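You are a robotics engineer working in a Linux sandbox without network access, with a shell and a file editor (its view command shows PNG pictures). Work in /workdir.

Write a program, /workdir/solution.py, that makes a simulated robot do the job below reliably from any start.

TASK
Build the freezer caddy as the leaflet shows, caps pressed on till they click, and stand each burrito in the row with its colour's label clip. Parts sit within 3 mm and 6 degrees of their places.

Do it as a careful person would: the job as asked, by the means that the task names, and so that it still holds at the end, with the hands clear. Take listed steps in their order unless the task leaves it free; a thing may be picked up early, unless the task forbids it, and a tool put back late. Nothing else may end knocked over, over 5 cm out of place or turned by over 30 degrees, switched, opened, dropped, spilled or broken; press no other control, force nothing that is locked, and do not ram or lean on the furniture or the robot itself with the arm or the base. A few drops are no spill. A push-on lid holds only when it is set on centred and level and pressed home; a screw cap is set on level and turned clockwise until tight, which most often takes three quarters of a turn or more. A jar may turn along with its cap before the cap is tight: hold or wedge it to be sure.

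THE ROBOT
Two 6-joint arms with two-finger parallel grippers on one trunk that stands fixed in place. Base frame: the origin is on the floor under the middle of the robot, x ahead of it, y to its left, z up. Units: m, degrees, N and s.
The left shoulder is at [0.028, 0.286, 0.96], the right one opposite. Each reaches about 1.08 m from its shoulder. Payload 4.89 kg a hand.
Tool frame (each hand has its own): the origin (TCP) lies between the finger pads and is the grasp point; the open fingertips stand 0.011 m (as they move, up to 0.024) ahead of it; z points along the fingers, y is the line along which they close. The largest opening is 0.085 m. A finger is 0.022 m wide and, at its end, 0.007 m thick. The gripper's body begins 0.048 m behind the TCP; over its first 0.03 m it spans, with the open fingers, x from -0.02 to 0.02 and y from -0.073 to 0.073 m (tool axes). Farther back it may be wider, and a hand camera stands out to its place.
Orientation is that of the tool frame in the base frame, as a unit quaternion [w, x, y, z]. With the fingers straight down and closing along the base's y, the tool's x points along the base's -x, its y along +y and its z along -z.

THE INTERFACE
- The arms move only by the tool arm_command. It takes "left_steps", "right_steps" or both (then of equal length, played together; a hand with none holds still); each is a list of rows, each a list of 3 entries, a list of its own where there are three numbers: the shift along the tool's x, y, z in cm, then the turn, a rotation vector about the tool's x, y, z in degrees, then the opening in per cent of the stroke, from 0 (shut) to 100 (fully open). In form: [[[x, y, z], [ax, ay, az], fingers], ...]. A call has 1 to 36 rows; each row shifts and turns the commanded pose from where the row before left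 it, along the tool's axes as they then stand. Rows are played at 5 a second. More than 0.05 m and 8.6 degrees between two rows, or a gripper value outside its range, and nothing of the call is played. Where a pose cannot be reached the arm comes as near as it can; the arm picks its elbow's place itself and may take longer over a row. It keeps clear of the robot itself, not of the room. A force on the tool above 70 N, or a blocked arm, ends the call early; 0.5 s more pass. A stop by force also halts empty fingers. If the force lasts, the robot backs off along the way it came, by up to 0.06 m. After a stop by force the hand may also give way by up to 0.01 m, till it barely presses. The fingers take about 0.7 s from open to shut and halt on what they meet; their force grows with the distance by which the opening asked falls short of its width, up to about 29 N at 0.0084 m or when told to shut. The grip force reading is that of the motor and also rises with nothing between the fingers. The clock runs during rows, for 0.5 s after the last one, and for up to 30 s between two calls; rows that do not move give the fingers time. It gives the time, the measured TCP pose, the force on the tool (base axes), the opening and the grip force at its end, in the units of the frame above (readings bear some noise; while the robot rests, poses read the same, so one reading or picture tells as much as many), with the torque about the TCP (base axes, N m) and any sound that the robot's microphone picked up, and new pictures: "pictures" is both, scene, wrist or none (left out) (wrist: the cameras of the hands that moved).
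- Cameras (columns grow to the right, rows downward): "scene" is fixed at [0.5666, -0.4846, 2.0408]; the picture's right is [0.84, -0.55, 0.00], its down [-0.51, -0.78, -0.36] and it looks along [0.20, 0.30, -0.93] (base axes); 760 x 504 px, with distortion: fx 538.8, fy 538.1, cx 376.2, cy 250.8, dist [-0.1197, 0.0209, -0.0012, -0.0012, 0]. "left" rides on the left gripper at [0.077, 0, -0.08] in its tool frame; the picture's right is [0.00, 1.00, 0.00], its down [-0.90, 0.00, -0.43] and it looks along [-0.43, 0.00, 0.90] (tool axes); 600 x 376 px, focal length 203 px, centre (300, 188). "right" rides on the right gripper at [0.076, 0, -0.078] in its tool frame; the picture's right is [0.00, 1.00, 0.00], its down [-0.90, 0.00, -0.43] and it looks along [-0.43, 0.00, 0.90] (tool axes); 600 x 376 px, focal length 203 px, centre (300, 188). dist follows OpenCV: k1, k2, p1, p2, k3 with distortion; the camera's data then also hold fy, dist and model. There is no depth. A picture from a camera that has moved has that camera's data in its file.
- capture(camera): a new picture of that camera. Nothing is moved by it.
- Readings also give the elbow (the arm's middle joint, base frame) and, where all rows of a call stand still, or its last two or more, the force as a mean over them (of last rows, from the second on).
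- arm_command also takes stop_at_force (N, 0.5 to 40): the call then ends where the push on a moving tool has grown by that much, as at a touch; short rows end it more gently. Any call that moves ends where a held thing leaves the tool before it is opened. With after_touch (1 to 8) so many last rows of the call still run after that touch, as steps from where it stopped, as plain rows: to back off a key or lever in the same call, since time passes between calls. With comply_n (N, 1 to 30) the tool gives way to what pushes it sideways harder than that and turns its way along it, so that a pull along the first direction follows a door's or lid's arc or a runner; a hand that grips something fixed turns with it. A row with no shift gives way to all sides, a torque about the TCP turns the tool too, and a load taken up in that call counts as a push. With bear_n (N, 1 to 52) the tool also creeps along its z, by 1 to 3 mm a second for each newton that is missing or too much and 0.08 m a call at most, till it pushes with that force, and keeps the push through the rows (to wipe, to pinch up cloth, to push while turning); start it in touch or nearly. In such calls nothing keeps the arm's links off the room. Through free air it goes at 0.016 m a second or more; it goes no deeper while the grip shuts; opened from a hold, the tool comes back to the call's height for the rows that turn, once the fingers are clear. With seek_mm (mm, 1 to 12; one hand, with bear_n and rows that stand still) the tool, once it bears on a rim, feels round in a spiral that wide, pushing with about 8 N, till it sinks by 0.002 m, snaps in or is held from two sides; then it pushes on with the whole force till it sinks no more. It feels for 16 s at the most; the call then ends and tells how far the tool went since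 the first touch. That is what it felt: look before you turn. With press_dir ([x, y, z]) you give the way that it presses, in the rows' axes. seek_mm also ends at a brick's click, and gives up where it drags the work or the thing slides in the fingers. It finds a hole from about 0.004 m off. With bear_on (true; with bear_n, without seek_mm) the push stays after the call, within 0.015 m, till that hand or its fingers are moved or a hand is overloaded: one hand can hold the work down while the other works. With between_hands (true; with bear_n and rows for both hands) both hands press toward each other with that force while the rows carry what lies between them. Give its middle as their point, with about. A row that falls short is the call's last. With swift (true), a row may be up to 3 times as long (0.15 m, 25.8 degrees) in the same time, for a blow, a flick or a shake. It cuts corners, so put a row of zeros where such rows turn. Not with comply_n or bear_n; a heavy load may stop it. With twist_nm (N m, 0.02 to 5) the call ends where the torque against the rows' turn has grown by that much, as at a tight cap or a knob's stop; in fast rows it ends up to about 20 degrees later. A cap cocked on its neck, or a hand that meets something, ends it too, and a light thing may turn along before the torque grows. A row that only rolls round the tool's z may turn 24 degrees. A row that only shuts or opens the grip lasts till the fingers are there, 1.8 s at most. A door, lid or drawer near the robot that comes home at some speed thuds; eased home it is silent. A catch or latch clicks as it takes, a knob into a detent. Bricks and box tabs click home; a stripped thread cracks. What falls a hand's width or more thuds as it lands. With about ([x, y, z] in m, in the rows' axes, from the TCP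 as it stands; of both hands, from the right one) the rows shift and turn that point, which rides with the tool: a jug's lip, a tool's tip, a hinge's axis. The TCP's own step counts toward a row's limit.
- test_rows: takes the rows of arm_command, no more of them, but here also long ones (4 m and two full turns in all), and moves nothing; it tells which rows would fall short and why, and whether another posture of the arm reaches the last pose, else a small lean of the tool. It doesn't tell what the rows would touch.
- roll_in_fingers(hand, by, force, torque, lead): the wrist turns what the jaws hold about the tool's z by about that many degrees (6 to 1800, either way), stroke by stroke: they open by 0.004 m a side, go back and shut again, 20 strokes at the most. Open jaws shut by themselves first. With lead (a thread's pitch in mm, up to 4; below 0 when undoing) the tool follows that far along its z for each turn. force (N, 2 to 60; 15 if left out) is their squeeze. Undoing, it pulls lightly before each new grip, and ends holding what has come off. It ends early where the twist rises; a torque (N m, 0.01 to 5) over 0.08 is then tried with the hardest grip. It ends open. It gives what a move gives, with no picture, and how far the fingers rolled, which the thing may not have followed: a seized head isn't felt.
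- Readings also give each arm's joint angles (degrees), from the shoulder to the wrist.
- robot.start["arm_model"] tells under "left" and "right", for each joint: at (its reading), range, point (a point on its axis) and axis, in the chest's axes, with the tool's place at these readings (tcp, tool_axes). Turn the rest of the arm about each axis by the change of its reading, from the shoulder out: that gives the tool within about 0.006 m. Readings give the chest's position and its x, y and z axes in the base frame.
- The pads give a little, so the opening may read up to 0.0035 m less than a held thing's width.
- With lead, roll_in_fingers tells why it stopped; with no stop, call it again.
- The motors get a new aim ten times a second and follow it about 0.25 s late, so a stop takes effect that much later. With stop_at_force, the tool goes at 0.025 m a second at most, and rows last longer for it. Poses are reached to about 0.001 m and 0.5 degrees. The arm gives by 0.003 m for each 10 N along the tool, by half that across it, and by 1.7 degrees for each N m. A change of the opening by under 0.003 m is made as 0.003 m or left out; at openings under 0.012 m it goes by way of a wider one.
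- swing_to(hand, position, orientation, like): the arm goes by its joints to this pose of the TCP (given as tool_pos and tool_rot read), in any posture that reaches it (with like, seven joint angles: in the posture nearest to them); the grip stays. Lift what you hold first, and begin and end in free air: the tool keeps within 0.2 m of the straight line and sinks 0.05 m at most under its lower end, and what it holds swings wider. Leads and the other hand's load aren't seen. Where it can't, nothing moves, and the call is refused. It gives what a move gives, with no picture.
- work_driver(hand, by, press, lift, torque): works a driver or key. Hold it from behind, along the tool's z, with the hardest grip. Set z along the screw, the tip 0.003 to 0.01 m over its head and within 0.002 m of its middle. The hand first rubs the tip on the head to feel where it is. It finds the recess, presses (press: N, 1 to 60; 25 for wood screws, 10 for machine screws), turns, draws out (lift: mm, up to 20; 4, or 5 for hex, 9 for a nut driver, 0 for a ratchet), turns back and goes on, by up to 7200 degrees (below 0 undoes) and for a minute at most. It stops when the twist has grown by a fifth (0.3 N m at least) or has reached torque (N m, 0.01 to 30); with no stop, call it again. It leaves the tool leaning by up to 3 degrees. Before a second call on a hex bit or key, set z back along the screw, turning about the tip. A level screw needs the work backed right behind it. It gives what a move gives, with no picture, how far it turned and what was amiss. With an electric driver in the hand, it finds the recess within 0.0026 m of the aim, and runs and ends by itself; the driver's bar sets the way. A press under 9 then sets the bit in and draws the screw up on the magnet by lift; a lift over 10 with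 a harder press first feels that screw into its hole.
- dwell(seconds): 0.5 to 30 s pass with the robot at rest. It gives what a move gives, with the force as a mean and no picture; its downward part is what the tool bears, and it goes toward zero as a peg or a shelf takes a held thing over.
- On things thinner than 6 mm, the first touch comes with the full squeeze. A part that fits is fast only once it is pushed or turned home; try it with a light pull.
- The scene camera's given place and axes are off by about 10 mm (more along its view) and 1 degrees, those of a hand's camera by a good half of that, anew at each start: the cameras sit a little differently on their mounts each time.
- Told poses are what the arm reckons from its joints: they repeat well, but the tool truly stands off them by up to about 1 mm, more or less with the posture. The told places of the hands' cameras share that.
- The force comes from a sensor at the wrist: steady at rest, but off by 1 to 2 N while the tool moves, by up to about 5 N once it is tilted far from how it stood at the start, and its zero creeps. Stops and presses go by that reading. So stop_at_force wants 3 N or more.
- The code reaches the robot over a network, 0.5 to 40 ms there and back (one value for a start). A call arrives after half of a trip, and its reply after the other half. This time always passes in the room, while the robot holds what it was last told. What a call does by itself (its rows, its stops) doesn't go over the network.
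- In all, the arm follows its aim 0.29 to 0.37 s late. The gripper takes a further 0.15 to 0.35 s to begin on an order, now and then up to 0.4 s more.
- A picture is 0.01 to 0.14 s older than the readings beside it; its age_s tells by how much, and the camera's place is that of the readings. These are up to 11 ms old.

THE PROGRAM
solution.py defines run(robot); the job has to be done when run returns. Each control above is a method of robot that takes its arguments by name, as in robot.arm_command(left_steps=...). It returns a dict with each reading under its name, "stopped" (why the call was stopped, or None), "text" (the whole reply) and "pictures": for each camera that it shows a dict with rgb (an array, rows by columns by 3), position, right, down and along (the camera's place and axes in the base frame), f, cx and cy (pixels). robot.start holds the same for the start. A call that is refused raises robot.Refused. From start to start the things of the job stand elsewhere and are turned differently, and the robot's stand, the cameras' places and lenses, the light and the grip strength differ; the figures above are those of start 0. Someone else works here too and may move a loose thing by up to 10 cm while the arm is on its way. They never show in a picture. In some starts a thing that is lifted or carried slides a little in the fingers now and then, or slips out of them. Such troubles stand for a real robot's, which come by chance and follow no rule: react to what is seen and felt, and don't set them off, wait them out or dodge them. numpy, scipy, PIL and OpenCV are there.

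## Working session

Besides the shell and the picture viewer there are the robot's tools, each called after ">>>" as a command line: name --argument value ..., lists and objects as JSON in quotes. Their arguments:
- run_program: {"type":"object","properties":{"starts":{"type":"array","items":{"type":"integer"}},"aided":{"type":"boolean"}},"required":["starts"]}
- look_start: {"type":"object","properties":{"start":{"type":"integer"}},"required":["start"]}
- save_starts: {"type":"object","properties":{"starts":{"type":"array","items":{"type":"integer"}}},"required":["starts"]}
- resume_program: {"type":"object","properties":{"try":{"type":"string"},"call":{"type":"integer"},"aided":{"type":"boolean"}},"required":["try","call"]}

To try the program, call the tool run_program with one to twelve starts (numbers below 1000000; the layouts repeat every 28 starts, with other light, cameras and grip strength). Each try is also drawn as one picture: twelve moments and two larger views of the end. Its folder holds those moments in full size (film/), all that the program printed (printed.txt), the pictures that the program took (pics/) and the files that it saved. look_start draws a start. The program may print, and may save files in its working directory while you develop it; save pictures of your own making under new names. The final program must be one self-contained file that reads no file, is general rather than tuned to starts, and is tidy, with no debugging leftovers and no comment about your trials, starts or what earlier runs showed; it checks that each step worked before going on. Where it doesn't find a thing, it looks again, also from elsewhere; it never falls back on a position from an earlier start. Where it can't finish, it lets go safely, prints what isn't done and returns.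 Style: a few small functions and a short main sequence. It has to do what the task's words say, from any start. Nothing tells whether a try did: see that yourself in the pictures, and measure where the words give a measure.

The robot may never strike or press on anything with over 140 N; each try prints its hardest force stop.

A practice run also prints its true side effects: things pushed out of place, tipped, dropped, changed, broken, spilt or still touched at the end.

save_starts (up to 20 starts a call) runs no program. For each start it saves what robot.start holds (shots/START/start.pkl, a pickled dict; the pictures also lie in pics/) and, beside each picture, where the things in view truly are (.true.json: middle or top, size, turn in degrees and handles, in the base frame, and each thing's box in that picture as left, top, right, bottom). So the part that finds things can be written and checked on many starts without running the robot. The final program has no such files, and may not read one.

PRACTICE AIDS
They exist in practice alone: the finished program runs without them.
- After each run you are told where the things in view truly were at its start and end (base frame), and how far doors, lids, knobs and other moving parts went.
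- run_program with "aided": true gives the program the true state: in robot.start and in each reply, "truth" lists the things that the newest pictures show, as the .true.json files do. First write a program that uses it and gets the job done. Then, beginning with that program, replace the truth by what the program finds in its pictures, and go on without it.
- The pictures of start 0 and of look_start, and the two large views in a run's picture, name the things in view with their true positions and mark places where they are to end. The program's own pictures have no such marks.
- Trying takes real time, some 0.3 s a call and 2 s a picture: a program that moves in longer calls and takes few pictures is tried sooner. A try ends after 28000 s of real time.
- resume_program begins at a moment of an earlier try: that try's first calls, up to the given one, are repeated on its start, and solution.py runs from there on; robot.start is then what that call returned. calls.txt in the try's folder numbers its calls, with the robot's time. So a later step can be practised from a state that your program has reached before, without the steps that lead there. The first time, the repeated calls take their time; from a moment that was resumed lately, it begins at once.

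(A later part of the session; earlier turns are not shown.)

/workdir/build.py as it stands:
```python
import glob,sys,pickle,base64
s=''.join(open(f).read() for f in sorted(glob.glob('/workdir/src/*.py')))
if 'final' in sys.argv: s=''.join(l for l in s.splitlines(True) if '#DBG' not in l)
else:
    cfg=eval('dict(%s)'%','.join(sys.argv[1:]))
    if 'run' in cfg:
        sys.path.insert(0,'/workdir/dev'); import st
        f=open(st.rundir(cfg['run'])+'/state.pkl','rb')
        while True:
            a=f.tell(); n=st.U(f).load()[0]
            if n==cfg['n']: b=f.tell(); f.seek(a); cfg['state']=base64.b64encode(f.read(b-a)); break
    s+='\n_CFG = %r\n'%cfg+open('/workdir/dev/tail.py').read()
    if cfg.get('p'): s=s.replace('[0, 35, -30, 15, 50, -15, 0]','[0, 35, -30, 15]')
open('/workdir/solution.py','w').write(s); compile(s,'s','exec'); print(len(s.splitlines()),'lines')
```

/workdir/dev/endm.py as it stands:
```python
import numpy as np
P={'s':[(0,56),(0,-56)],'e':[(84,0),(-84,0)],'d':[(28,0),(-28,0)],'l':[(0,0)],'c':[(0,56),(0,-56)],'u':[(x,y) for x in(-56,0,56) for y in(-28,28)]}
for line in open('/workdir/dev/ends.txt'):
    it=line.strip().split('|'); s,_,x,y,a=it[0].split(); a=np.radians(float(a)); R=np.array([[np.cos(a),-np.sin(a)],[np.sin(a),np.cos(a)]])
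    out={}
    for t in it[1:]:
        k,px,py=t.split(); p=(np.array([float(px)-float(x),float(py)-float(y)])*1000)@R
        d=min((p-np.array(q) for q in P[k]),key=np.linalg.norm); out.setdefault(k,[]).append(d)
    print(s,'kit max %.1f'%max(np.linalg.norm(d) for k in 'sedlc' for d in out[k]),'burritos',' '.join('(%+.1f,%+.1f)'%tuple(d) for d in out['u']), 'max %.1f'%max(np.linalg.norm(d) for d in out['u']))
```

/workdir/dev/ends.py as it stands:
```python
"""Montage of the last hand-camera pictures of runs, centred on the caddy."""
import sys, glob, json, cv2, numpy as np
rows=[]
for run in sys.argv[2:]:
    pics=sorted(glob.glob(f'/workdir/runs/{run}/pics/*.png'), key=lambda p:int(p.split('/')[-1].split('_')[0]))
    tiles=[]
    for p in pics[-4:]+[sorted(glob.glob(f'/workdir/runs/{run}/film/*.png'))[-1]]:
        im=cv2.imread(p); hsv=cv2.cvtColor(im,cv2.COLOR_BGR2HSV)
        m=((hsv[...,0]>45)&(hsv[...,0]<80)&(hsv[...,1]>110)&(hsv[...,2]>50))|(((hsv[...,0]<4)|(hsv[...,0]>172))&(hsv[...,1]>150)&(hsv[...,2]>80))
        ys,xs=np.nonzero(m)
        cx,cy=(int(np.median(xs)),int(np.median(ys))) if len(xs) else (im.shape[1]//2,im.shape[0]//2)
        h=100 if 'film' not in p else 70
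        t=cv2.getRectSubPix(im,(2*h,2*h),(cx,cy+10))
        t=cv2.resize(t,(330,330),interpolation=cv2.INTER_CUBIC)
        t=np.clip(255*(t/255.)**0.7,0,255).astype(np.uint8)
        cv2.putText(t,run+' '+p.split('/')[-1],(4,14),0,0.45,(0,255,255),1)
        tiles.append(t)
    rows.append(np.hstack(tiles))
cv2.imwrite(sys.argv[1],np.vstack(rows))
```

```bash
cd /workdir && grep -n -i "clip" runs/051_start246/log.txt | head -3; awk '/DRAG|MOVE red clip|^red clip/{p=1} p' runs/051_start246/log.txt | cut -c1-190 | head -110; tail -1 runs/051_start246/log.txt
```

```text
18:  found  red clip [0.83 0.69 0.   0.  ]  @40 t124 (157 96 5 up+y yaw 19) 
19:  found  green clip [0.79 0.51 0.42 0.33]  @40 t124 (257 -116 25 up+z yaw -4) 
126:red clip @267 t709 (157 96 5 up+y yaw 19)  [R c120 t35 r-0 e62 s-160 o54 g(-0 14)] [R c119 t55 r0 e95 s-5 o54 g(-0 14)]
red clip @267 t709 (157 96 5 up+y yaw 19)  [R c120 t35 r-0 e62 s-160 o54 g(-0 14)] [R c119 t55 r0 e95 s-5 o54 g(-0 14)]
   before grasp 0.83 [ 0.3  0.   1.3  0.  -0.2 -0. ]
   before grasp 0.8 [-0.4  0.  -1.4  0.  -1.  -0. ]
   gripped 39.9 [-0.4  0.1  0.6  0.2  0.2 -0.2] [-1.5 -0.7 -1.7]
   lookout 260 55 60
   inspect @281 0.75 0.85 [ 0.3 -0.  -0.   0.   0.   0.2] [-0.1 -1.1 -0.3  0.   0.   0. ] 
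   lowered (0, 0.0) False  [ 0.2  0.5  0.7 -0.1  0.1 -0.1] [-0.6 -1.4 -3.5] 39.9
   inspect @287 0.8 0.96 [-0.4  0.1 -0.2  0.   0.   0. ] [ 0.6 -0.1 -0.5 -0.3 -0.1 -0.3] 
   off centre [0.6 0. ] 
MOVE green clip @288 t780 (257 -116 25 up+z yaw -4)  to @288 t780 (120 -120 17 up+z yaw -120)  [R c97 t20 r0 e48 s5 o54 g(0 27)] [R c88 t20 r0 e55 s51 o54 g(0 27)] [L c4 t15 r0 e63 s14 o22 g
   before grasp 0.99 [ 0.7 -0.3  0.   0.   0.  -0.6]
   before grasp 1.0 [ 0.  -0.3  0.   0.   0.  -0.5]
   gripped 39.9 [0.  0.4 0.3 0.1 0.4 0.1] [-0.9  1.3 -0.8]
   left at 1.0 [-0.1 -0.4  0.   0.   0.   0.2] 
green clip @304 t823 (120 -120 17 up+z yaw -120)  [L c4 t15 r-0 e63 s14 o22 g(-4 25)] [L c12 t15 r0 e37 s-60 o22 g(-4 25)]
   before grasp 0.84 [ 0.1  0.7  0.  -0.  -0.  -0.7]
   before grasp 0.94 [ 0.3 -0.1  0.   0.   0.   0.9]
   gripped 9.6 [ 0.1 -0.   0.3 -0.2  0.1  0.2] [-0.7  1.1 -0.4]
   lookout 260 55 45
   inspect @319 0.8 0.87 [ 0.5 -0.1 -1.   0.   0.   0.1] [ 0.6 -0.  -0.1  0.  -0.  -0. ] 
   lowered (0, 0.0) True  [ 0.  -0.5  0.1 -0.  -0.3 -0.1] [-0.5  1.3  0.6] 9.6
   inspect @327 0.82 0.58 [ 0.4  0.1  0.1  0.   0.  -0.1] [-0.7  0.  -0.6 -0.1  0.1 -0.2] 
   off centre [-0.7  0. ] 
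red burrito @328 t881 (-384 -142 21 up+y yaw 180)  [L c26 t53 r-0 e117 s53 o52 g(-6 36)] [L c16 t37 r0 e63 s40 o52 g(-6 36)]
   before grasp 0.72 [ 0.4  0.   1.2  0.  -0.5 -0. ]
   before grasp 0.68 [ 0.1  0.  -0.8 -0.  -0.7 -0. ]
   gripped 41.7 [-0.1 -0.1  0.5 -0.3 -0.1 -0. ] [-1.9  1.  -0.2]
   lookout 320 55 60
   inspect @341 0.86 0.57 [ 0.  -0.4  0.1  0.   0.  -0.1] [ 0.4 -0.  -0.7  0.   0.  -0. ] 
   lowered (0, 0) True  [-0.1 -0.4  0.6 -0.3 -0.2 -0.1] [0.4 1.9 0. ] 41.7
   inspect @348 0.87 0.79 [-0.5  0.3  0.1  0.   0.   0.1] [ 0.4 -1.6  0.1  0.1  0.1 -0. ] 
   off centre [1.6 0.4] 
CENTRE [L c40 t15 r-0 e48 s-38 o52 g(-3 46)] 40 40
   gripped 44.7 [-0.4 -0.1 -0.2 -0.  -0.1  0. ] [-0.4  0.9 -0.1]
   moved [-0.8 -0.5 -0.3 -0.  -0.1  0. ] [-0.5  1.1 -2. ]
   inspect @357 0.85 0.6 [ 0.3  0.1 -0.1  0.   0.  -0. ] [ 0.5 -0.8  0.3  0.1  0.  -0. ] 
   off centre [ 0.5 -0.8] 
red burrito @358 t968 (-417 107 21 up+y yaw 179)  [L c23 t45 r-0 e71 s66 o52 g(-7 42)] [L c28 t45 r0 e90 s-8 o52 g(-7 42)]
   before grasp 0.7 [-0.2  0.   0.3  0.  -0.1 -0. ]
   before grasp 0.66 [ 0.   0.  -0.3 -0.   0.2  0. ]
   gripped 41.7 [-0.4  0.3  0.2 -0.2  0.1 -0.1] [-1.5  0.8 -0.4]
   STOPPED stopped in row 7 (left hand): the held thing left the tool; the commanded pose is now the measured one call 366
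TROUBLE something slipped out of the left hand @366
  caddy 0.8 [-24.8  17.2  -0.5   0.    0.  -89.9] [1.8 5.5 0.5 0.  0.  3.7]
  found again red burrito [0.81 0.77 0.76 0.76]  @399 t1097 (-358 127 21 up+y yaw -15) 
  doubted red burrito @413 t1176 (-358 127 21 up+y yaw -15) 
  found again red burrito [0.74 0.74 0.67 0.66]  @413 t1176 (-358 127 21 up+y yaw -15) 
red burrito @413 t1176 (-358 127 21 up+y yaw -15)  [L c23 t45 r0 e51 s55 o52 g(-7 42)] [L c28 t45 r0 e90 s-8 o52 g(-7 42)]
   before grasp 0.84 [ 0.9  0.  -0.3 -0.   1.1  0. ]
   before grasp 0.7 [-0.   0.   0.2  0.  -0.1 -0. ]
   gripped 41.7 [ 0.1  0.1 -0.4  0.1  0.2 -0.1] [-1.   0.1  3.1]
   lookout 260 55 45
   (reconsidered) False 0.81 0.79
   inspect @426 0.81 0.81 [ 0.4  0.8 -0.4  0.   0.   0.1] [ 2.2  0.2 -1.4  1.6  0.4  1.5] 
   lowered (0, 0) False  [-0.8  1.2  0.1 -0.2  0.2  0.4] [-0.3  1.7 -1.8] 41.7
   inspect @433 0.79 0.8 [ 0.3 -0.5 -0.1  0.   0.  -0. ] [1.9 0.  0.1 0.  0.2 0. ] 
   off centre [1.4 1.4] 
CENTRE [L c40 t0 r0 e37 s-9 o52 g(-0 52)] 40 30
   gripped 41.7 [-0.   0.3  0.  -0.1  0.1  0.1] [-0.3  0.6  0.6]
   moved [ 0.2  0.4 -0.1 -0.1  0.1  0.1] [-0.5  0.7 -0.6]
   (reconsidered) False 0.85 0.62
   inspect @442 0.84 0.73 [ 0.2 -0.1 -0.5  0.   0.   0. ] [ 2.   6.2 -0.1  7.2 -4.2  0.1] 
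   off centre [2.  6.2] 
CENTRE [L c41 t0 r0 e35 s-24 o52 g(-0 52)] 36 36
   gripped 44.4 [-0.4 -0.7 -0.6 -0.1 -0.1  0. ] [0.5 0.3 0. ]
   moved [-0.9  1.4 -1.9 -0.6 -0.3  0. ] [4.  1.8 0.7]
   inspect @453 0.86 0.8 [-0.4 -0.3 -0.   0.   0.   0. ] [ 2.7  1.8 -0.  -0.1 -0.1  0. ] 
   off centre [2.7 1.8] 
CENTRE [L c41 t0 r0 e37 s-24 o52 g(-0 52)] 40 35
   gripped 44.1 [-0.3 -0.2 -0.3  0.1  0.1 -0.2] [0.  0.4 0.9]
   moved [-0.5  0.3 -0.3  0.1  0.1 -0.2] [-0.5  0.2  0.5]
   inspect @462 0.84 0.75 [ 0.3  0.1  0.1  0.   0.  -0.1] [-0.9  0.5 -0.2 -0.2  0.1 -0. ] 
red burrito @463 t1329 (-390 -67 21 up+y yaw -175)  [L c27 t53 r-0 e110 s63 o52 g(-6 36)] [L c15 t37 r0 e91 s-28 o52 g(-6 36)]
   before grasp 0.74 [-0.4  0.   0.6  0.   0.2  0. ]
   before grasp 0.68 [ 1.1  0.  -0.5  0.  -1.8 -0. ]
   gripped 41.7 [-0.2  0.1 -0.  -0.2 -0.   0.1] [-1.6  0.6  0.4]
   lookout 260 55 45
   inspect @475 0.8 0.74 [-0.2 -0.2  0.3  0.   0.  -0. ] [-1.   0.1 -1.1  0.   0.1 -0. ] 
   lowered (0, 0) True  [-0.5  0.5  0.4  0.1 -0.2 -0. ] [-1.3  1.4  1. ] 41.7
   inspect @482 0.79 0.87 [0.1 0.3 0.3 0.  0.  0.1] [ 1.8  0.8  0.1 -0.   0.1  0.1] 
   off centre [1.1 1.5] 
CENTRE [L c35 t0 r0 e51 s-12 o52 g(-0 46)] 40 40
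   gripped 44.7 [ 0.2  0.2 -0.1  0.1 -0.  -0.1] [-0.9  1.   0.3]
   moved [-0.1  0.4 -0.2  0.1 -0.  -0.1] [ 0.   1.1 -1. ]
   inspect @493 0.81 0.63 [-0.2  0.1 -0.4  0.   0.   0. ] [0.5 1.1 0.1 0.1 0.1 0. ] 
   off centre [0.5 1.1] 
green burrito @494 t1417 (403 -86 21 up+y yaw 0)  [R c31 t60 r-0 e36 s-34 o52 g(-5 44)] [R c11 t30 r0 e52 s6 o52 g(-5 44)]
   before grasp 0.75 [-1.   0.   1.3 -0.   1.4  0. ]
TROUBLE the right arm would not reach @501
green burrito @501 t1449 (405 -87 21 up+y yaw 1)  [R c31 t60 r-0 e33 s-33 o52 g(-5 44)] [R c11 t30 r0 e52 s6 o52 g(-5 44)]
   before grasp 0.71 [ 1.8  0.  -0.3 -0.  -2.7 -0. ]
   before grasp 0.74 [-1.6  0.  -0.4  0.   2.5  0. ]
   gripped 42.0 [ 0.5  0.2  0.2 -0.1 -0.1 -0.3] [-5.9  0.1 -1.7]
   lookout 320 55 45
   inspect @510 0.8 0.67 [-0.7 -0.4  0.2  0.   0.   0.1] [-0.6  0.3 -0.2  0.  -0.1  0. ] 
   lowered (0, 0) True  [ 0.5  0.2 -1.3 -0.2 -0.1  0. ] [-1.9 -0.4 -0.7] 41.7
   inspect @518 0.79 0.74 [ 0.  -0.3  0.3  0.   0.  -0.3] [ 0.5 -0.7  0.8 -0.   0.   0. ] 
   off centre [0.5 0.6] 
green burrito @519 t1493 (398 -10 21 up+y yaw -176)  [R c26 t45 r-0 e58 s101 o52 g(-7 42)] [R c37 t45 r0 e64 s38 o52 g(-7 42)]
   before grasp 0.0 [ 0.  0.  0. -0.  0. -0.]
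TROUBLE the green burrito is not where it was @523
  caddy 0.79 [ -8.1 -49.8  -0.6   0.    0.  -46.7] [1.9 5.2 0.6 0.  0.  3.6]
  doubted green burrito @558 t1624 (398 -10 21 up+y yaw -176) 
  found again green burrito [0.76 0.71 0.71 0.7 ]  @558 t1624 (375 67 21 up+y yaw -7) 
  doubted green burrito @576 t1723 (375 67 21 up+y yaw -7) 
  found again green burrito [0.7  0.7  0.65 0.65]  @576 t1723 (375 67 21 up+y yaw -7) 
green burrito @576 t1723 (375 67 21 up+y yaw -7)  [R c54 t47 r15 e29 s-57 o52 g(-12 47)] [R c38 t45 r0 e70 s23 o52 g(-12 47)]
   before grasp 0.64 [-0.8  0.   0.2 -0.  -0.2 -0. ]
   before grasp 0.62 [ 0.4  0.  -0.2  0.   0.2  0. ]
   gripped 44.7 [ 0.1 -0.2 -0.6  0.3 -0.  -0. ] [-4.9  0.1 -1.4]
END calls 654 time 1965.2 cpu 294 MB 584 longest 29
```

```bash
cd /workdir && python build.py final && python dev/lint.py; cp solution.py v/final_4.py; cp -r src v/src_052; diff v/final_3.py solution.py
```

```text
1694 lines
unused ['_']
long fit 33
occupancy ['layer', 'layer']
long insert 25
long outline 28
1694 lines 160 functions
93a94
>     missed = False  # whether a grasp has shown that it lies otherwise than it seemed to
310c311
< RED_CLIP, GREEN_CLIP = clip("red"), clip("green")
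---
> CLIPS = RED_CLIP, GREEN_CLIP = clip("red"), clip("green")
1214a1216
>     poses += [turned(pose, turn(z=90)) for pose in poses if shape in CLIPS]  # a clip's face is nearly square
1232c1234,1235
<     doubted = [*doubted, *(thing for thing in movable if refit(views, thing, bench.things) < MATCH + 0.1)]
---
>     doubted = [*doubted, *(thing for thing in movable
>                            if refit(views, thing, bench.things) < MATCH + 0.1 or thing.missed)]
1315c1318,1319
<         if not -3.5 < arm.gap - grasp.width < 7:
---
>         part.missed = not -3.5 < arm.gap - grasp.width < 7
>         if part.missed:
```

>>> run_program --starts '[261,264,270,274,283]'

```text
start 261: the program ran to its end; ended at 1605 s after 566 calls; force stops 0; side effects: none; picture: runs/052_start261/film.png
truly, at the start (base frame, m): caddy base middle [0.846, -0.061, 0.951], turned -72.0 degrees; side panel middle [0.758, 0.147, 0.948], turned -72.0 degrees; end panel middle [0.663, 0.116, 0.948], turned -72.0 degrees; short divider middle [0.859, -0.302, 0.948], turned -64.0 degrees; side panel middle [0.806, 0.162, 0.948], turned -72.0 degrees; end panel middle [0.71, 0.132, 0.948], turned -72.0 degrees; short divider middle [0.904, -0.28, 0.948], turned -64.0 degrees; long divider middle [0.949, -0.258, 0.948], turned -64.0 degrees; label clip middle [0.786, -0.376, 0.927], turned -87.0 degrees; frozen burrito middle [0.609, 0.278, 0.931], turned 14.0 degrees; frozen burrito middle [0.681, 0.301, 0.931], turned 19.0 degrees; frozen burrito middle [0.829, 0.357, 0.931], turned 28.0 degrees; label clip middle [0.781, -0.203, 0.927], turned 150.0 degrees; frozen burrito middle [0.85, -0.475, 0.931], turned 13.0 degrees; frozen burrito middle [0.923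, -0.451, 0.931], turned -161.0 degrees; frozen burrito middle [1.092, -0.389, 0.931], turned -141.0 degrees
truly, at the end (base frame, m): caddy base middle [0.846, -0.061, 0.951], turned -72.0 degrees; side panel middle [0.899, -0.044, 0.952], turned -72.0 degrees; end panel middle [0.821, 0.019, 0.952], turned -162.0 degrees; short divider middle [0.837, -0.035, 0.952], turned 18.0 degrees; side panel middle [0.792, -0.078, 0.952], turned -72.0 degrees; end panel middle [0.872, -0.142, 0.952], turned -162.0 degrees; short divider middle [0.855, -0.088, 0.952], turned 18.0 degrees; long divider middle [0.846, -0.062, 0.952], turned 108.0 degrees; label clip middle [0.792, -0.078, 0.983], turned -72.0 degrees; frozen burrito middle [0.839, -0.128, 0.977], turned -73.0 degrees; frozen burrito middle [0.82, -0.069, 0.977], turned -27.0 degrees; frozen burrito middle [0.802, -0.016, 0.977], turned -27.0 degrees; label clip middle [0.9, -0.045, 0.983], turned 108.0 degrees; frozen burrito middle [0.857, 0.001, 0.977], turned 33.0 degrees; frozen burrito middle [0.872, -0.053, 0.977], turned 62.0 degrees; frozen burrito middle [0.888, -0.105, 0.977], turned 60.0 degrees

start 264: the program ran to its end; ended at 1504 s after 549 calls; force stops 0; side effects: none; picture: runs/052_start264/film.png
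truly, at the start (base frame, m): caddy base middle [0.846, -0.061, 0.951], turned -72.0 degrees; side panel middle [0.758, 0.147, 0.948], turned -72.0 degrees; end panel middle [0.663, 0.117, 0.948], turned -72.0 degrees; short divider middle [0.848, -0.297, 0.948], turned -72.0 degrees; side panel middle [0.806, 0.162, 0.948], turned -72.0 degrees; end panel middle [0.71, 0.132, 0.948], turned -72.0 degrees; short divider middle [0.896, -0.281, 0.948], turned -72.0 degrees; long divider middle [0.943, -0.266, 0.948], turned -72.0 degrees; label clip middle [0.742, -0.257, 0.927], turned -80.0 degrees; frozen burrito middle [0.609, 0.278, 0.931], turned 14.0 degrees; frozen burrito middle [0.661, 0.329, 0.931], turned 32.0 degrees; frozen burrito middle [0.873, 0.383, 0.931], turned 3.0 degrees; label clip middle [0.784, -0.193, 0.927], turned 152.0 degrees; frozen burrito middle [0.847, -0.478, 0.931], turned 9.0 degrees; frozen burrito middle [0.923, -0.451, 0.931], turned -161.0 degrees; frozen burrito middle [1.066, -0.388, 0.931], turned -137.0 degrees
truly, at the end (base frame, m): caddy base middle [0.846, -0.061, 0.951], turned -72.0 degrees; side panel middle [0.9, -0.044, 0.952], turned -72.0 degrees; end panel middle [0.821, 0.02, 0.952], turned -162.0 degrees; short divider middle [0.838, -0.034, 0.952], turned 18.0 degrees; side panel middle [0.793, -0.078, 0.952], turned -72.0 degrees; end panel middle [0.872, -0.141, 0.952], turned -162.0 degrees; short divider middle [0.855, -0.087, 0.952], turned 18.0 degrees; long divider middle [0.846, -0.06, 0.952], turned 108.0 degrees; label clip middle [0.794, -0.079, 0.983], turned -72.0 degrees; frozen burrito middle [0.82, -0.07, 0.977], turned -27.0 degrees; frozen burrito middle [0.838, -0.123, 0.977],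 turned -72.0 degrees; frozen burrito middle [0.803, -0.016, 0.977], turned -42.0 degrees; label clip middle [0.9, -0.044, 0.983], turned 108.0 degrees; frozen burrito middle [0.873, -0.052, 0.977], turned 4.0 degrees; frozen burrito middle [0.855, 0.001, 0.977], turned 18.0 degrees; frozen burrito middle [0.889, -0.105, 0.977], turned 62.0 degrees

start 270: the program ran to its end; ended at 1408 s after 540 calls; force stops 0; side effects: none; picture: runs/052_start270/film.png
truly, at the start (base frame, m): caddy base middle [0.843, 0.005, 0.951], turned -69.0 degrees; side panel middle [0.758, 0.218, 0.948], turned -72.0 degrees; end panel middle [0.663, 0.187, 0.948], turned -72.0 degrees; short divider middle [0.848, -0.226, 0.948], turned -72.0 degrees; side panel middle [0.806, 0.233, 0.948], turned -72.0 degrees; end panel middle [0.71, 0.203, 0.948], turned -72.0 degrees; short divider middle [0.896, -0.211, 0.948], turned -72.0 degrees; long divider middle [0.943, -0.195, 0.948], turned -72.0 degrees; label clip middle [0.714, -0.147, 0.927], turned -82.0 degrees; frozen burrito middle [0.62, 0.326, 0.931], turned 15.0 degrees; frozen burrito middle [0.681, 0.372, 0.931], turned 19.0 degrees; frozen burrito middle [0.891, 0.366, 0.931], turned -7.0 degrees; label clip middle [0.771, -0.323, 0.915], turned -152.0 degrees; frozen burrito middle [0.859, -0.423, 0.931], turned 12.0 degrees; frozen burrito middle [0.923, -0.38, 0.931], turned -161.0 degrees; frozen burrito middle [1.039, -0.314, 0.931], turned -147.0 degrees
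truly, at the end (base frame, m): caddy base middle [0.842, 0.005, 0.951], turned -69.0 degrees; side panel middle [0.895, 0.025, 0.952], turned -68.0 degrees; end panel middle [0.873, -0.074, 0.952], turned -159.0 degrees; short divider middle [0.832, 0.031, 0.952], turned 21.0 degrees; side panel middle [0.79, -0.016, 0.952], turned -69.0 degrees; end panel middle [0.812, 0.083, 0.952], turned 21.0 degrees; short divider middle [0.852, -0.021, 0.952], turned 21.0 degrees; long divider middle [0.842, 0.004, 0.952], turned 111.0 degrees; label clip middle [0.79, -0.016, 0.983], turned 112.0 degrees; frozen burrito middle [0.837, -0.057, 0.977], turned 22.0 degrees; frozen burrito middle [0.817, -0.005, 0.977], turned -23.0 degrees; frozen burrito middle [0.796, 0.047, 0.977], turned -39.0 degrees; label clip middle [0.894, 0.026, 0.983], turned -69.0 degrees; frozen burrito middle [0.867, 0.014, 0.977], turned 67.0 degrees; frozen burrito middle [0.849, 0.067, 0.977], turned 22.0 degrees; frozen burrito middle [0.888, -0.037, 0.977], turned 68.0 degrees

start 274: the program ran to its end; ended at 1956 s after 662 calls; force stops 0; side effects: none; picture: runs/052_start274/film.png
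truly, at the start (base frame, m): caddy base middle [0.81, 0.045, 0.951], turned -72.0 degrees; side panel middle [0.723, 0.253, 0.948], turned -72.0 degrees; end panel middle [0.627, 0.223, 0.948], turned -72.0 degrees; short divider middle [0.813, -0.191, 0.948], turned -72.0 degrees; side panel middle [0.77, 0.268, 0.948], turned -72.0 degrees; end panel middle [0.675, 0.238, 0.948], turned -72.0 degrees; short divider middle [0.86, -0.175, 0.948], turned -72.0 degrees; long divider middle [0.908, -0.16, 0.948], turned -72.0 degrees; label clip middle [0.932, -0.087, 0.915], turned -59.0 degrees; frozen burrito middle [0.573, 0.384, 0.931], turned 14.0 degrees; frozen burrito middle [0.646, 0.407, 0.931], turned 19.0 degrees; frozen burrito middle [0.808, 0.474, 0.931], turned 14.0 degrees; label clip middle [0.75, -0.234, 0.935], turned 99.0 degrees; frozen burrito middle [0.815, -0.368, 0.931], turned 13.0 degrees; frozen burrito middle [0.887, -0.345, 0.931], turned -161.0 degrees; frozen burrito middle [1.093, -0.285, 0.931], turned -143.0 degrees
truly, at the end (base frame, m): caddy base middle [0.81, 0.046, 0.951], turned -72.0 degrees; side panel middle [0.864, 0.064, 0.952], turned -72.0 degrees; end panel middle [0.836, -0.033, 0.952], turned -162.0 degrees; short divider middle [0.802, 0.074, 0.952], turned 18.0 degrees; side panel middle [0.756, 0.029, 0.952], turned -72.0 degrees; end panel middle [0.785, 0.127, 0.952], turned 18.0 degrees; short divider middle [0.819, 0.021, 0.952], turned 18.0 degrees; long divider middle [0.81, 0.047, 0.952], turned -72.0 degrees; label clip middle [0.756, 0.029, 0.983], turned -72.0 degrees; frozen burrito middle [0.801, -0.015, 0.977], turned 18.0 degrees; frozen burrito middle [0.766, 0.091, 0.977], turned -42.0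 degrees; frozen burrito middle [0.783, 0.039, 0.977], turned -28.0 degrees; label clip middle [0.864, 0.064, 0.983], turned 108.0 degrees; frozen burrito middle [0.819, 0.107, 0.977], turned 33.0 degrees; frozen burrito middle [0.837, 0.056, 0.977], turned 48.0 degrees; frozen burrito middle [0.854, 0.001, 0.977], turned 64.0 degrees

start 283: the program ran to its end; ended at 1774 s after 641 calls; force stops 0; side effects: none; picture: runs/052_start283/film.png
truly, at the start (base frame, m): caddy base middle [0.775, 0.08, 0.951], turned -72.0 degrees; side panel middle [0.687, 0.288, 0.948], turned -72.0 degrees; end panel middle [0.592, 0.258, 0.948], turned -72.0 degrees; short divider middle [0.777, -0.155, 0.948], turned -72.0 degrees; side panel middle [0.735, 0.304, 0.948], turned -72.0 degrees; end panel middle [0.64, 0.273, 0.948], turned -72.0 degrees; short divider middle [0.825, -0.14, 0.948], turned -72.0 degrees; long divider middle [0.872, -0.125, 0.948], turned -72.0 degrees; label clip middle [0.665, -0.061, 0.927], turned -144.0 degrees; frozen burrito middle [0.543, 0.403, 0.931], turned 18.0 degrees; frozen burrito middle [0.611, 0.442, 0.931], turned 19.0 degrees; frozen burrito middle [0.746, 0.484, 0.931], turned 3.0 degrees; label clip middle [0.979, -0.184, 0.927], turned -133.0 degrees; frozen burrito middle [0.781, -0.346, 0.931], turned 11.0 degrees; frozen burrito middle [0.852, -0.31, 0.931], turned -161.0 degrees; frozen burrito middle [1.044, -0.239, 0.931], turned -179.0 degrees
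truly, at the end (base frame, m): caddy base middle [0.773, 0.082, 0.951], turned -72.0 degrees; side panel middle [0.827, 0.099, 0.952], turned -72.0 degrees; end panel middle [0.799, 0.002, 0.952], turned -162.0 degrees; short divider middle [0.765, 0.109, 0.952], turned 17.0 degrees; side panel middle [0.719, 0.065, 0.952], turned -72.0 degrees; end panel middle [0.747, 0.162, 0.952], turned 18.0 degrees; short divider middle [0.782, 0.056, 0.952], turned 18.0 degrees; long divider middle [0.773, 0.082, 0.952], turned -72.0 degrees; label clip middle [0.72, 0.065, 0.983], turned -72.0 degrees; frozen burrito middle [0.746, 0.074, 0.977], turned -27.0 degrees; frozen burrito middle [0.727, 0.126, 0.977], turned -42.0 degrees; frozen burrito middle [0.764, 0.021, 0.977], turned 18.0 degrees; label clip middle [0.826, 0.101, 0.983], turned -72.0 degrees; frozen burrito middle [0.782, 0.142, 0.977], turned 33.0 degrees; frozen burrito middle [0.799, 0.091, 0.977], turned 64.0 degrees; frozen burrito middle [0.817, 0.037, 0.977], turned 62.0 degrees
```

```bash
cd /workdir && wc -c runs/052_*/printed.txt && python dev/ends.py v/out.png $(cd runs; ls -d 052_*)
```

```text
0 runs/052_start261/printed.txt
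0 runs/052_start264/printed.txt
0 runs/052_start270/printed.txt
0 runs/052_start274/printed.txt
0 runs/052_start283/printed.txt
0 total
```

```bash
cd /workdir && cat >> dev/ends.txt <<'E'
240 b 0.843 -0.06 -72.6|s 0.897 -0.043|e 0.818 0.02|d 0.835 -0.033|s 0.789 -0.077|e 0.869 -0.141|d 0.852 -0.087|l 0.843 -0.06|c 0.79 -0.078|u 0.817 -0.069|u 0.834 -0.122|u 0.801 -0.017|c 0.897 -0.044|u 0.87 -0.052|u 0.852 0.002|u 0.885 -0.105
244 b 0.775 0.151 -72|s 0.828 0.168|e 0.8 0.07|d 0.766 0.177|s 0.721 0.134|e 0.749 0.231|d 0.783 0.124|l 0.775 0.15|c 0.721 0.133|u 0.749 0.141|u 0.729 0.195|u 0.765 0.09|c 0.828 0.167|u 0.785 0.213|u 0.802 0.16|u 0.817 0.107
250 b 0.775 0.079 -72|s 0.829 0.097|e 0.801 -0.001|d 0.767 0.105|s 0.722 0.061|e 0.75 0.159|d 0.784 0.052|l 0.776 0.079|c 0.721 0.061|u 0.748 0.07|u 0.766 0.017|u 0.731 0.124|c 0.829 0.096|u 0.784 0.14|u 0.819 0.036|u 0.801 0.089
257 b 0.809 -0.027 -73|s 0.862 -0.01|e 0.834 -0.107|d 0.801 0.0|s 0.755 -0.044|e 0.785 0.054|d 0.817 -0.053|l 0.809 -0.026|c 0.755 -0.043|u 0.799 -0.088|u 0.783 -0.035|u 0.765 0.023|c 0.863 -0.011|u 0.819 0.033|u 0.835 -0.02|u 0.852 -0.072
261 b 0.846 -0.061 -72|s 0.899 -0.044|e 0.821 0.019|d 0.837 -0.035|s 0.792 -0.078|e 0.872 -0.142|d 0.855 -0.088|l 0.846 -0.062|c 0.792 -0.078|u 0.839 -0.128|u 0.82 -0.069|u 0.802 -0.016|c 0.9 -0.045|u 0.857 0.001|u 0.872 -0.053|u 0.888 -0.105
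264 b 0.846 -0.061 -72|s 0.9 -0.044|e 0.821 0.02|d 0.838 -0.034|s 0.793 -0.078|e 0.872 -0.141|d 0.855 -0.087|l 0.846 -0.06|c 0.794 -0.079|u 0.82 -0.07|u 0.838 -0.123|u 0.803 -0.016|c 0.9 -0.044|u 0.873 -0.052|u 0.855 0.001|u 0.889 -0.105
270 b 0.842 0.005 -69|s 0.895 0.025|e 0.873 -0.074|d 0.832 0.031|s 0.79 -0.016|e 0.812 0.083|d 0.852 -0.021|l 0.842 0.004|c 0.79 -0.016|u 0.837 -0.057|u 0.817 -0.005|u 0.796 0.047|c 0.894 0.026|u 0.867 0.014|u 0.849 0.067|u 0.888 -0.037
274 b 0.81 0.046 -72|s 0.864 0.064|e 0.836 -0.033|d 0.802 0.074|s 0.756 0.029|e 0.785 0.127|d 0.819 0.021|l 0.81 0.047|c 0.756 0.029|u 0.801 -0.015|u 0.766 0.091|u 0.783 0.039|c 0.864 0.064|u 0.819 0.107|u 0.837 0.056|u 0.854 0.001
283 b 0.773 0.082 -72|s 0.827 0.099|e 0.799 0.002|d 0.765 0.109|s 0.719 0.065|e 0.747 0.162|d 0.782 0.056|l 0.773 0.082|c 0.72 0.065|u 0.746 0.074|u 0.727 0.126|u 0.764 0.021|c 0.826 0.101|u 0.782 0.142|u 0.799 0.091|u 0.817 0.037
E
python dev/endm.py | tail -9; python dev/ends.py v/out2.png 050_start240 050_start244 050_start250 050_start257; python - <<'E'
import cv2, numpy as np
a=np.vstack([cv2.imread('/workdir/v/out2.png'),cv2.imread('/workdir/v/out.png'),np.zeros((330,1650,3),np.uint8)])[:,660:]
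cv2.imwrite('/workdir/v/out3.png',np.hstack([a[:1650],a[1650:]]))
E
cmp solution.py v/final_4.py && echo same; grep -c "left the tool" runs/051_start246/log.txt
```

```text
240 kit max 1.3 burritos (+0.8,+0.5) (+0.5,+0.9) (+2.4,+0.8) (+0.4,+0.2) (-0.5,-0.9) (-0.5,-1.4) max 2.5
244 kit max 1.5 burritos (+1.5,+0.2) (-0.1,-2.2) (-1.1,-0.4) (+0.1,+0.7) (-0.2,+0.5) (-1.2,-1.7) max 2.2
250 kit max 1.0 burritos (+0.2,-0.5) (+0.2,+0.3) (-0.4,+0.1) (+0.8,-0.6) (-1.5,+0.6) (-1.5,-0.2) max 1.6
257 kit max 1.0 burritos (-0.6,+0.6) (+0.0,+0.8) (-4.7,+0.5) (+1.5,-0.9) (+0.9,-1.1) (-0.4,-0.0) max 4.7
261 kit max 1.5 burritos (+5.6,+0.6) (-0.4,+0.8) (-0.4,+0.1) (+0.4,+1.6) (+0.4,-0.8) (-1.2,-1.7) max 5.6
264 kit max 1.5 burritos (+0.5,+0.5) (+0.5,+1.2) (-0.1,+1.0) (-0.2,+0.5) (-0.2,-0.3) (-0.9,-0.7) max 1.3
270 kit max 1.1 burritos (+0.1,+1.1) (+0.4,+1.1) (+0.3,+0.1) (+0.6,-1.4) (+0.6,+0.8) (-0.3,-0.1) max 1.5
274 kit max 1.7 burritos (-0.8,+0.6) (-0.4,+0.1) (-1.7,+0.2) (+0.8,-0.6) (-1.2,+0.8) (+0.4,-0.1) max 1.7
283 kit max 1.7 burritos (-0.7,-0.2) (-0.1,-2.2) (-0.8,+0.6) (+1.7,-0.9) (-0.5,-0.5) (+0.4,-0.1) max 2.2
same
1
```

View /workdir/v/out3.png

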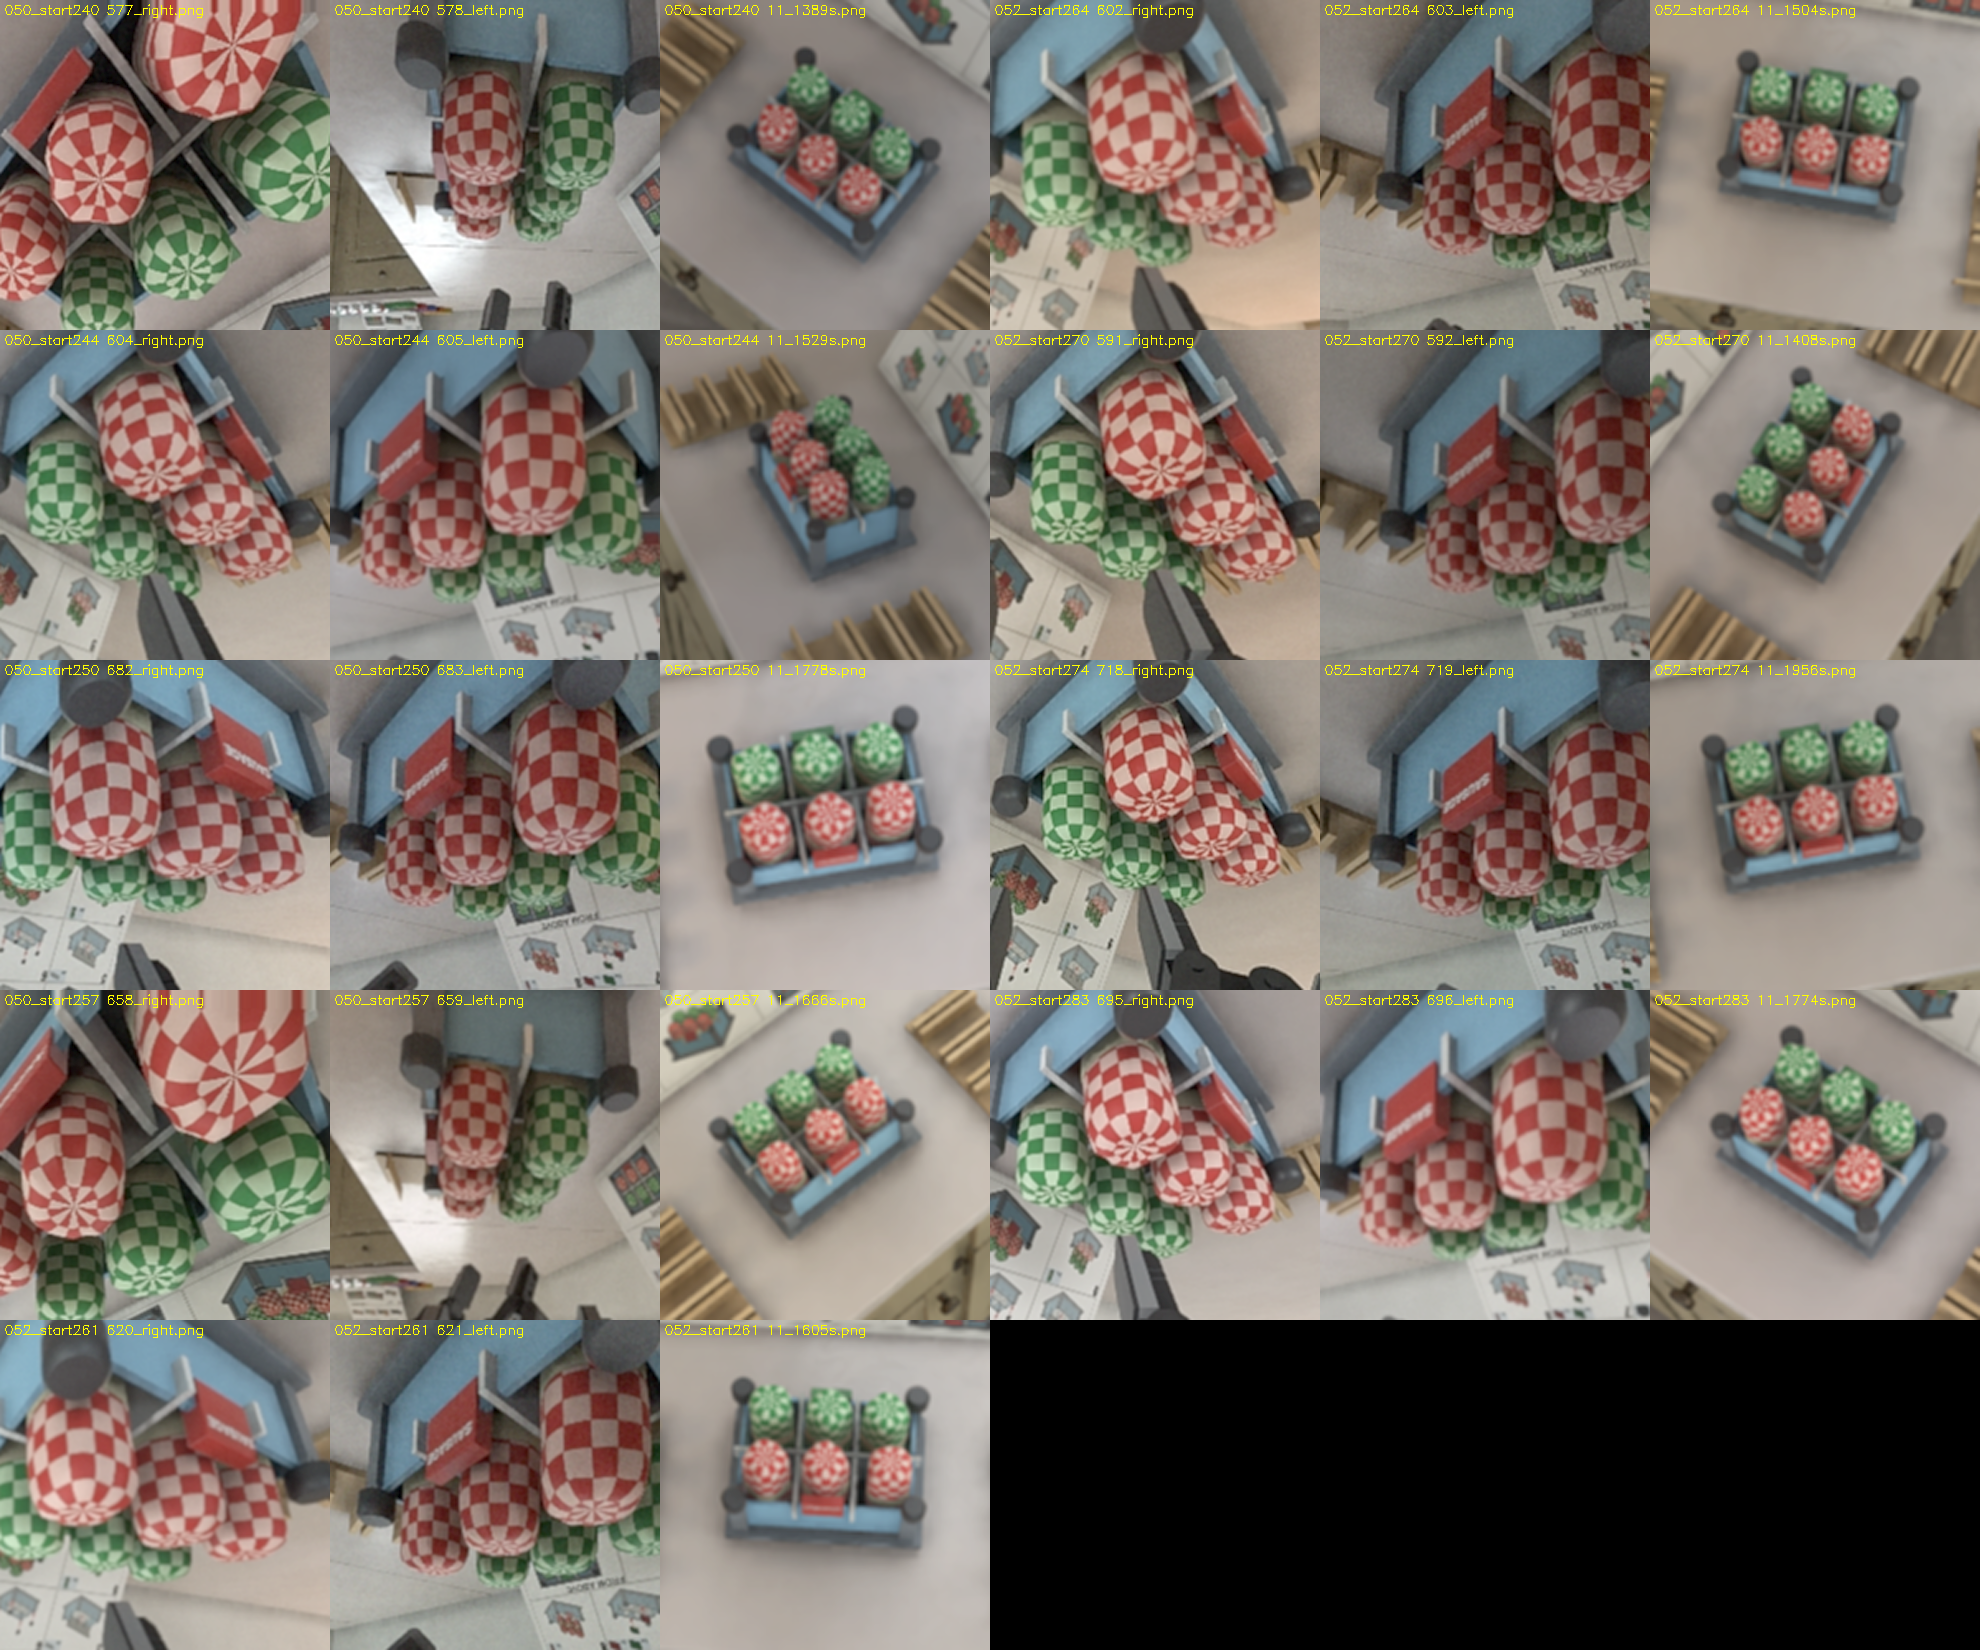

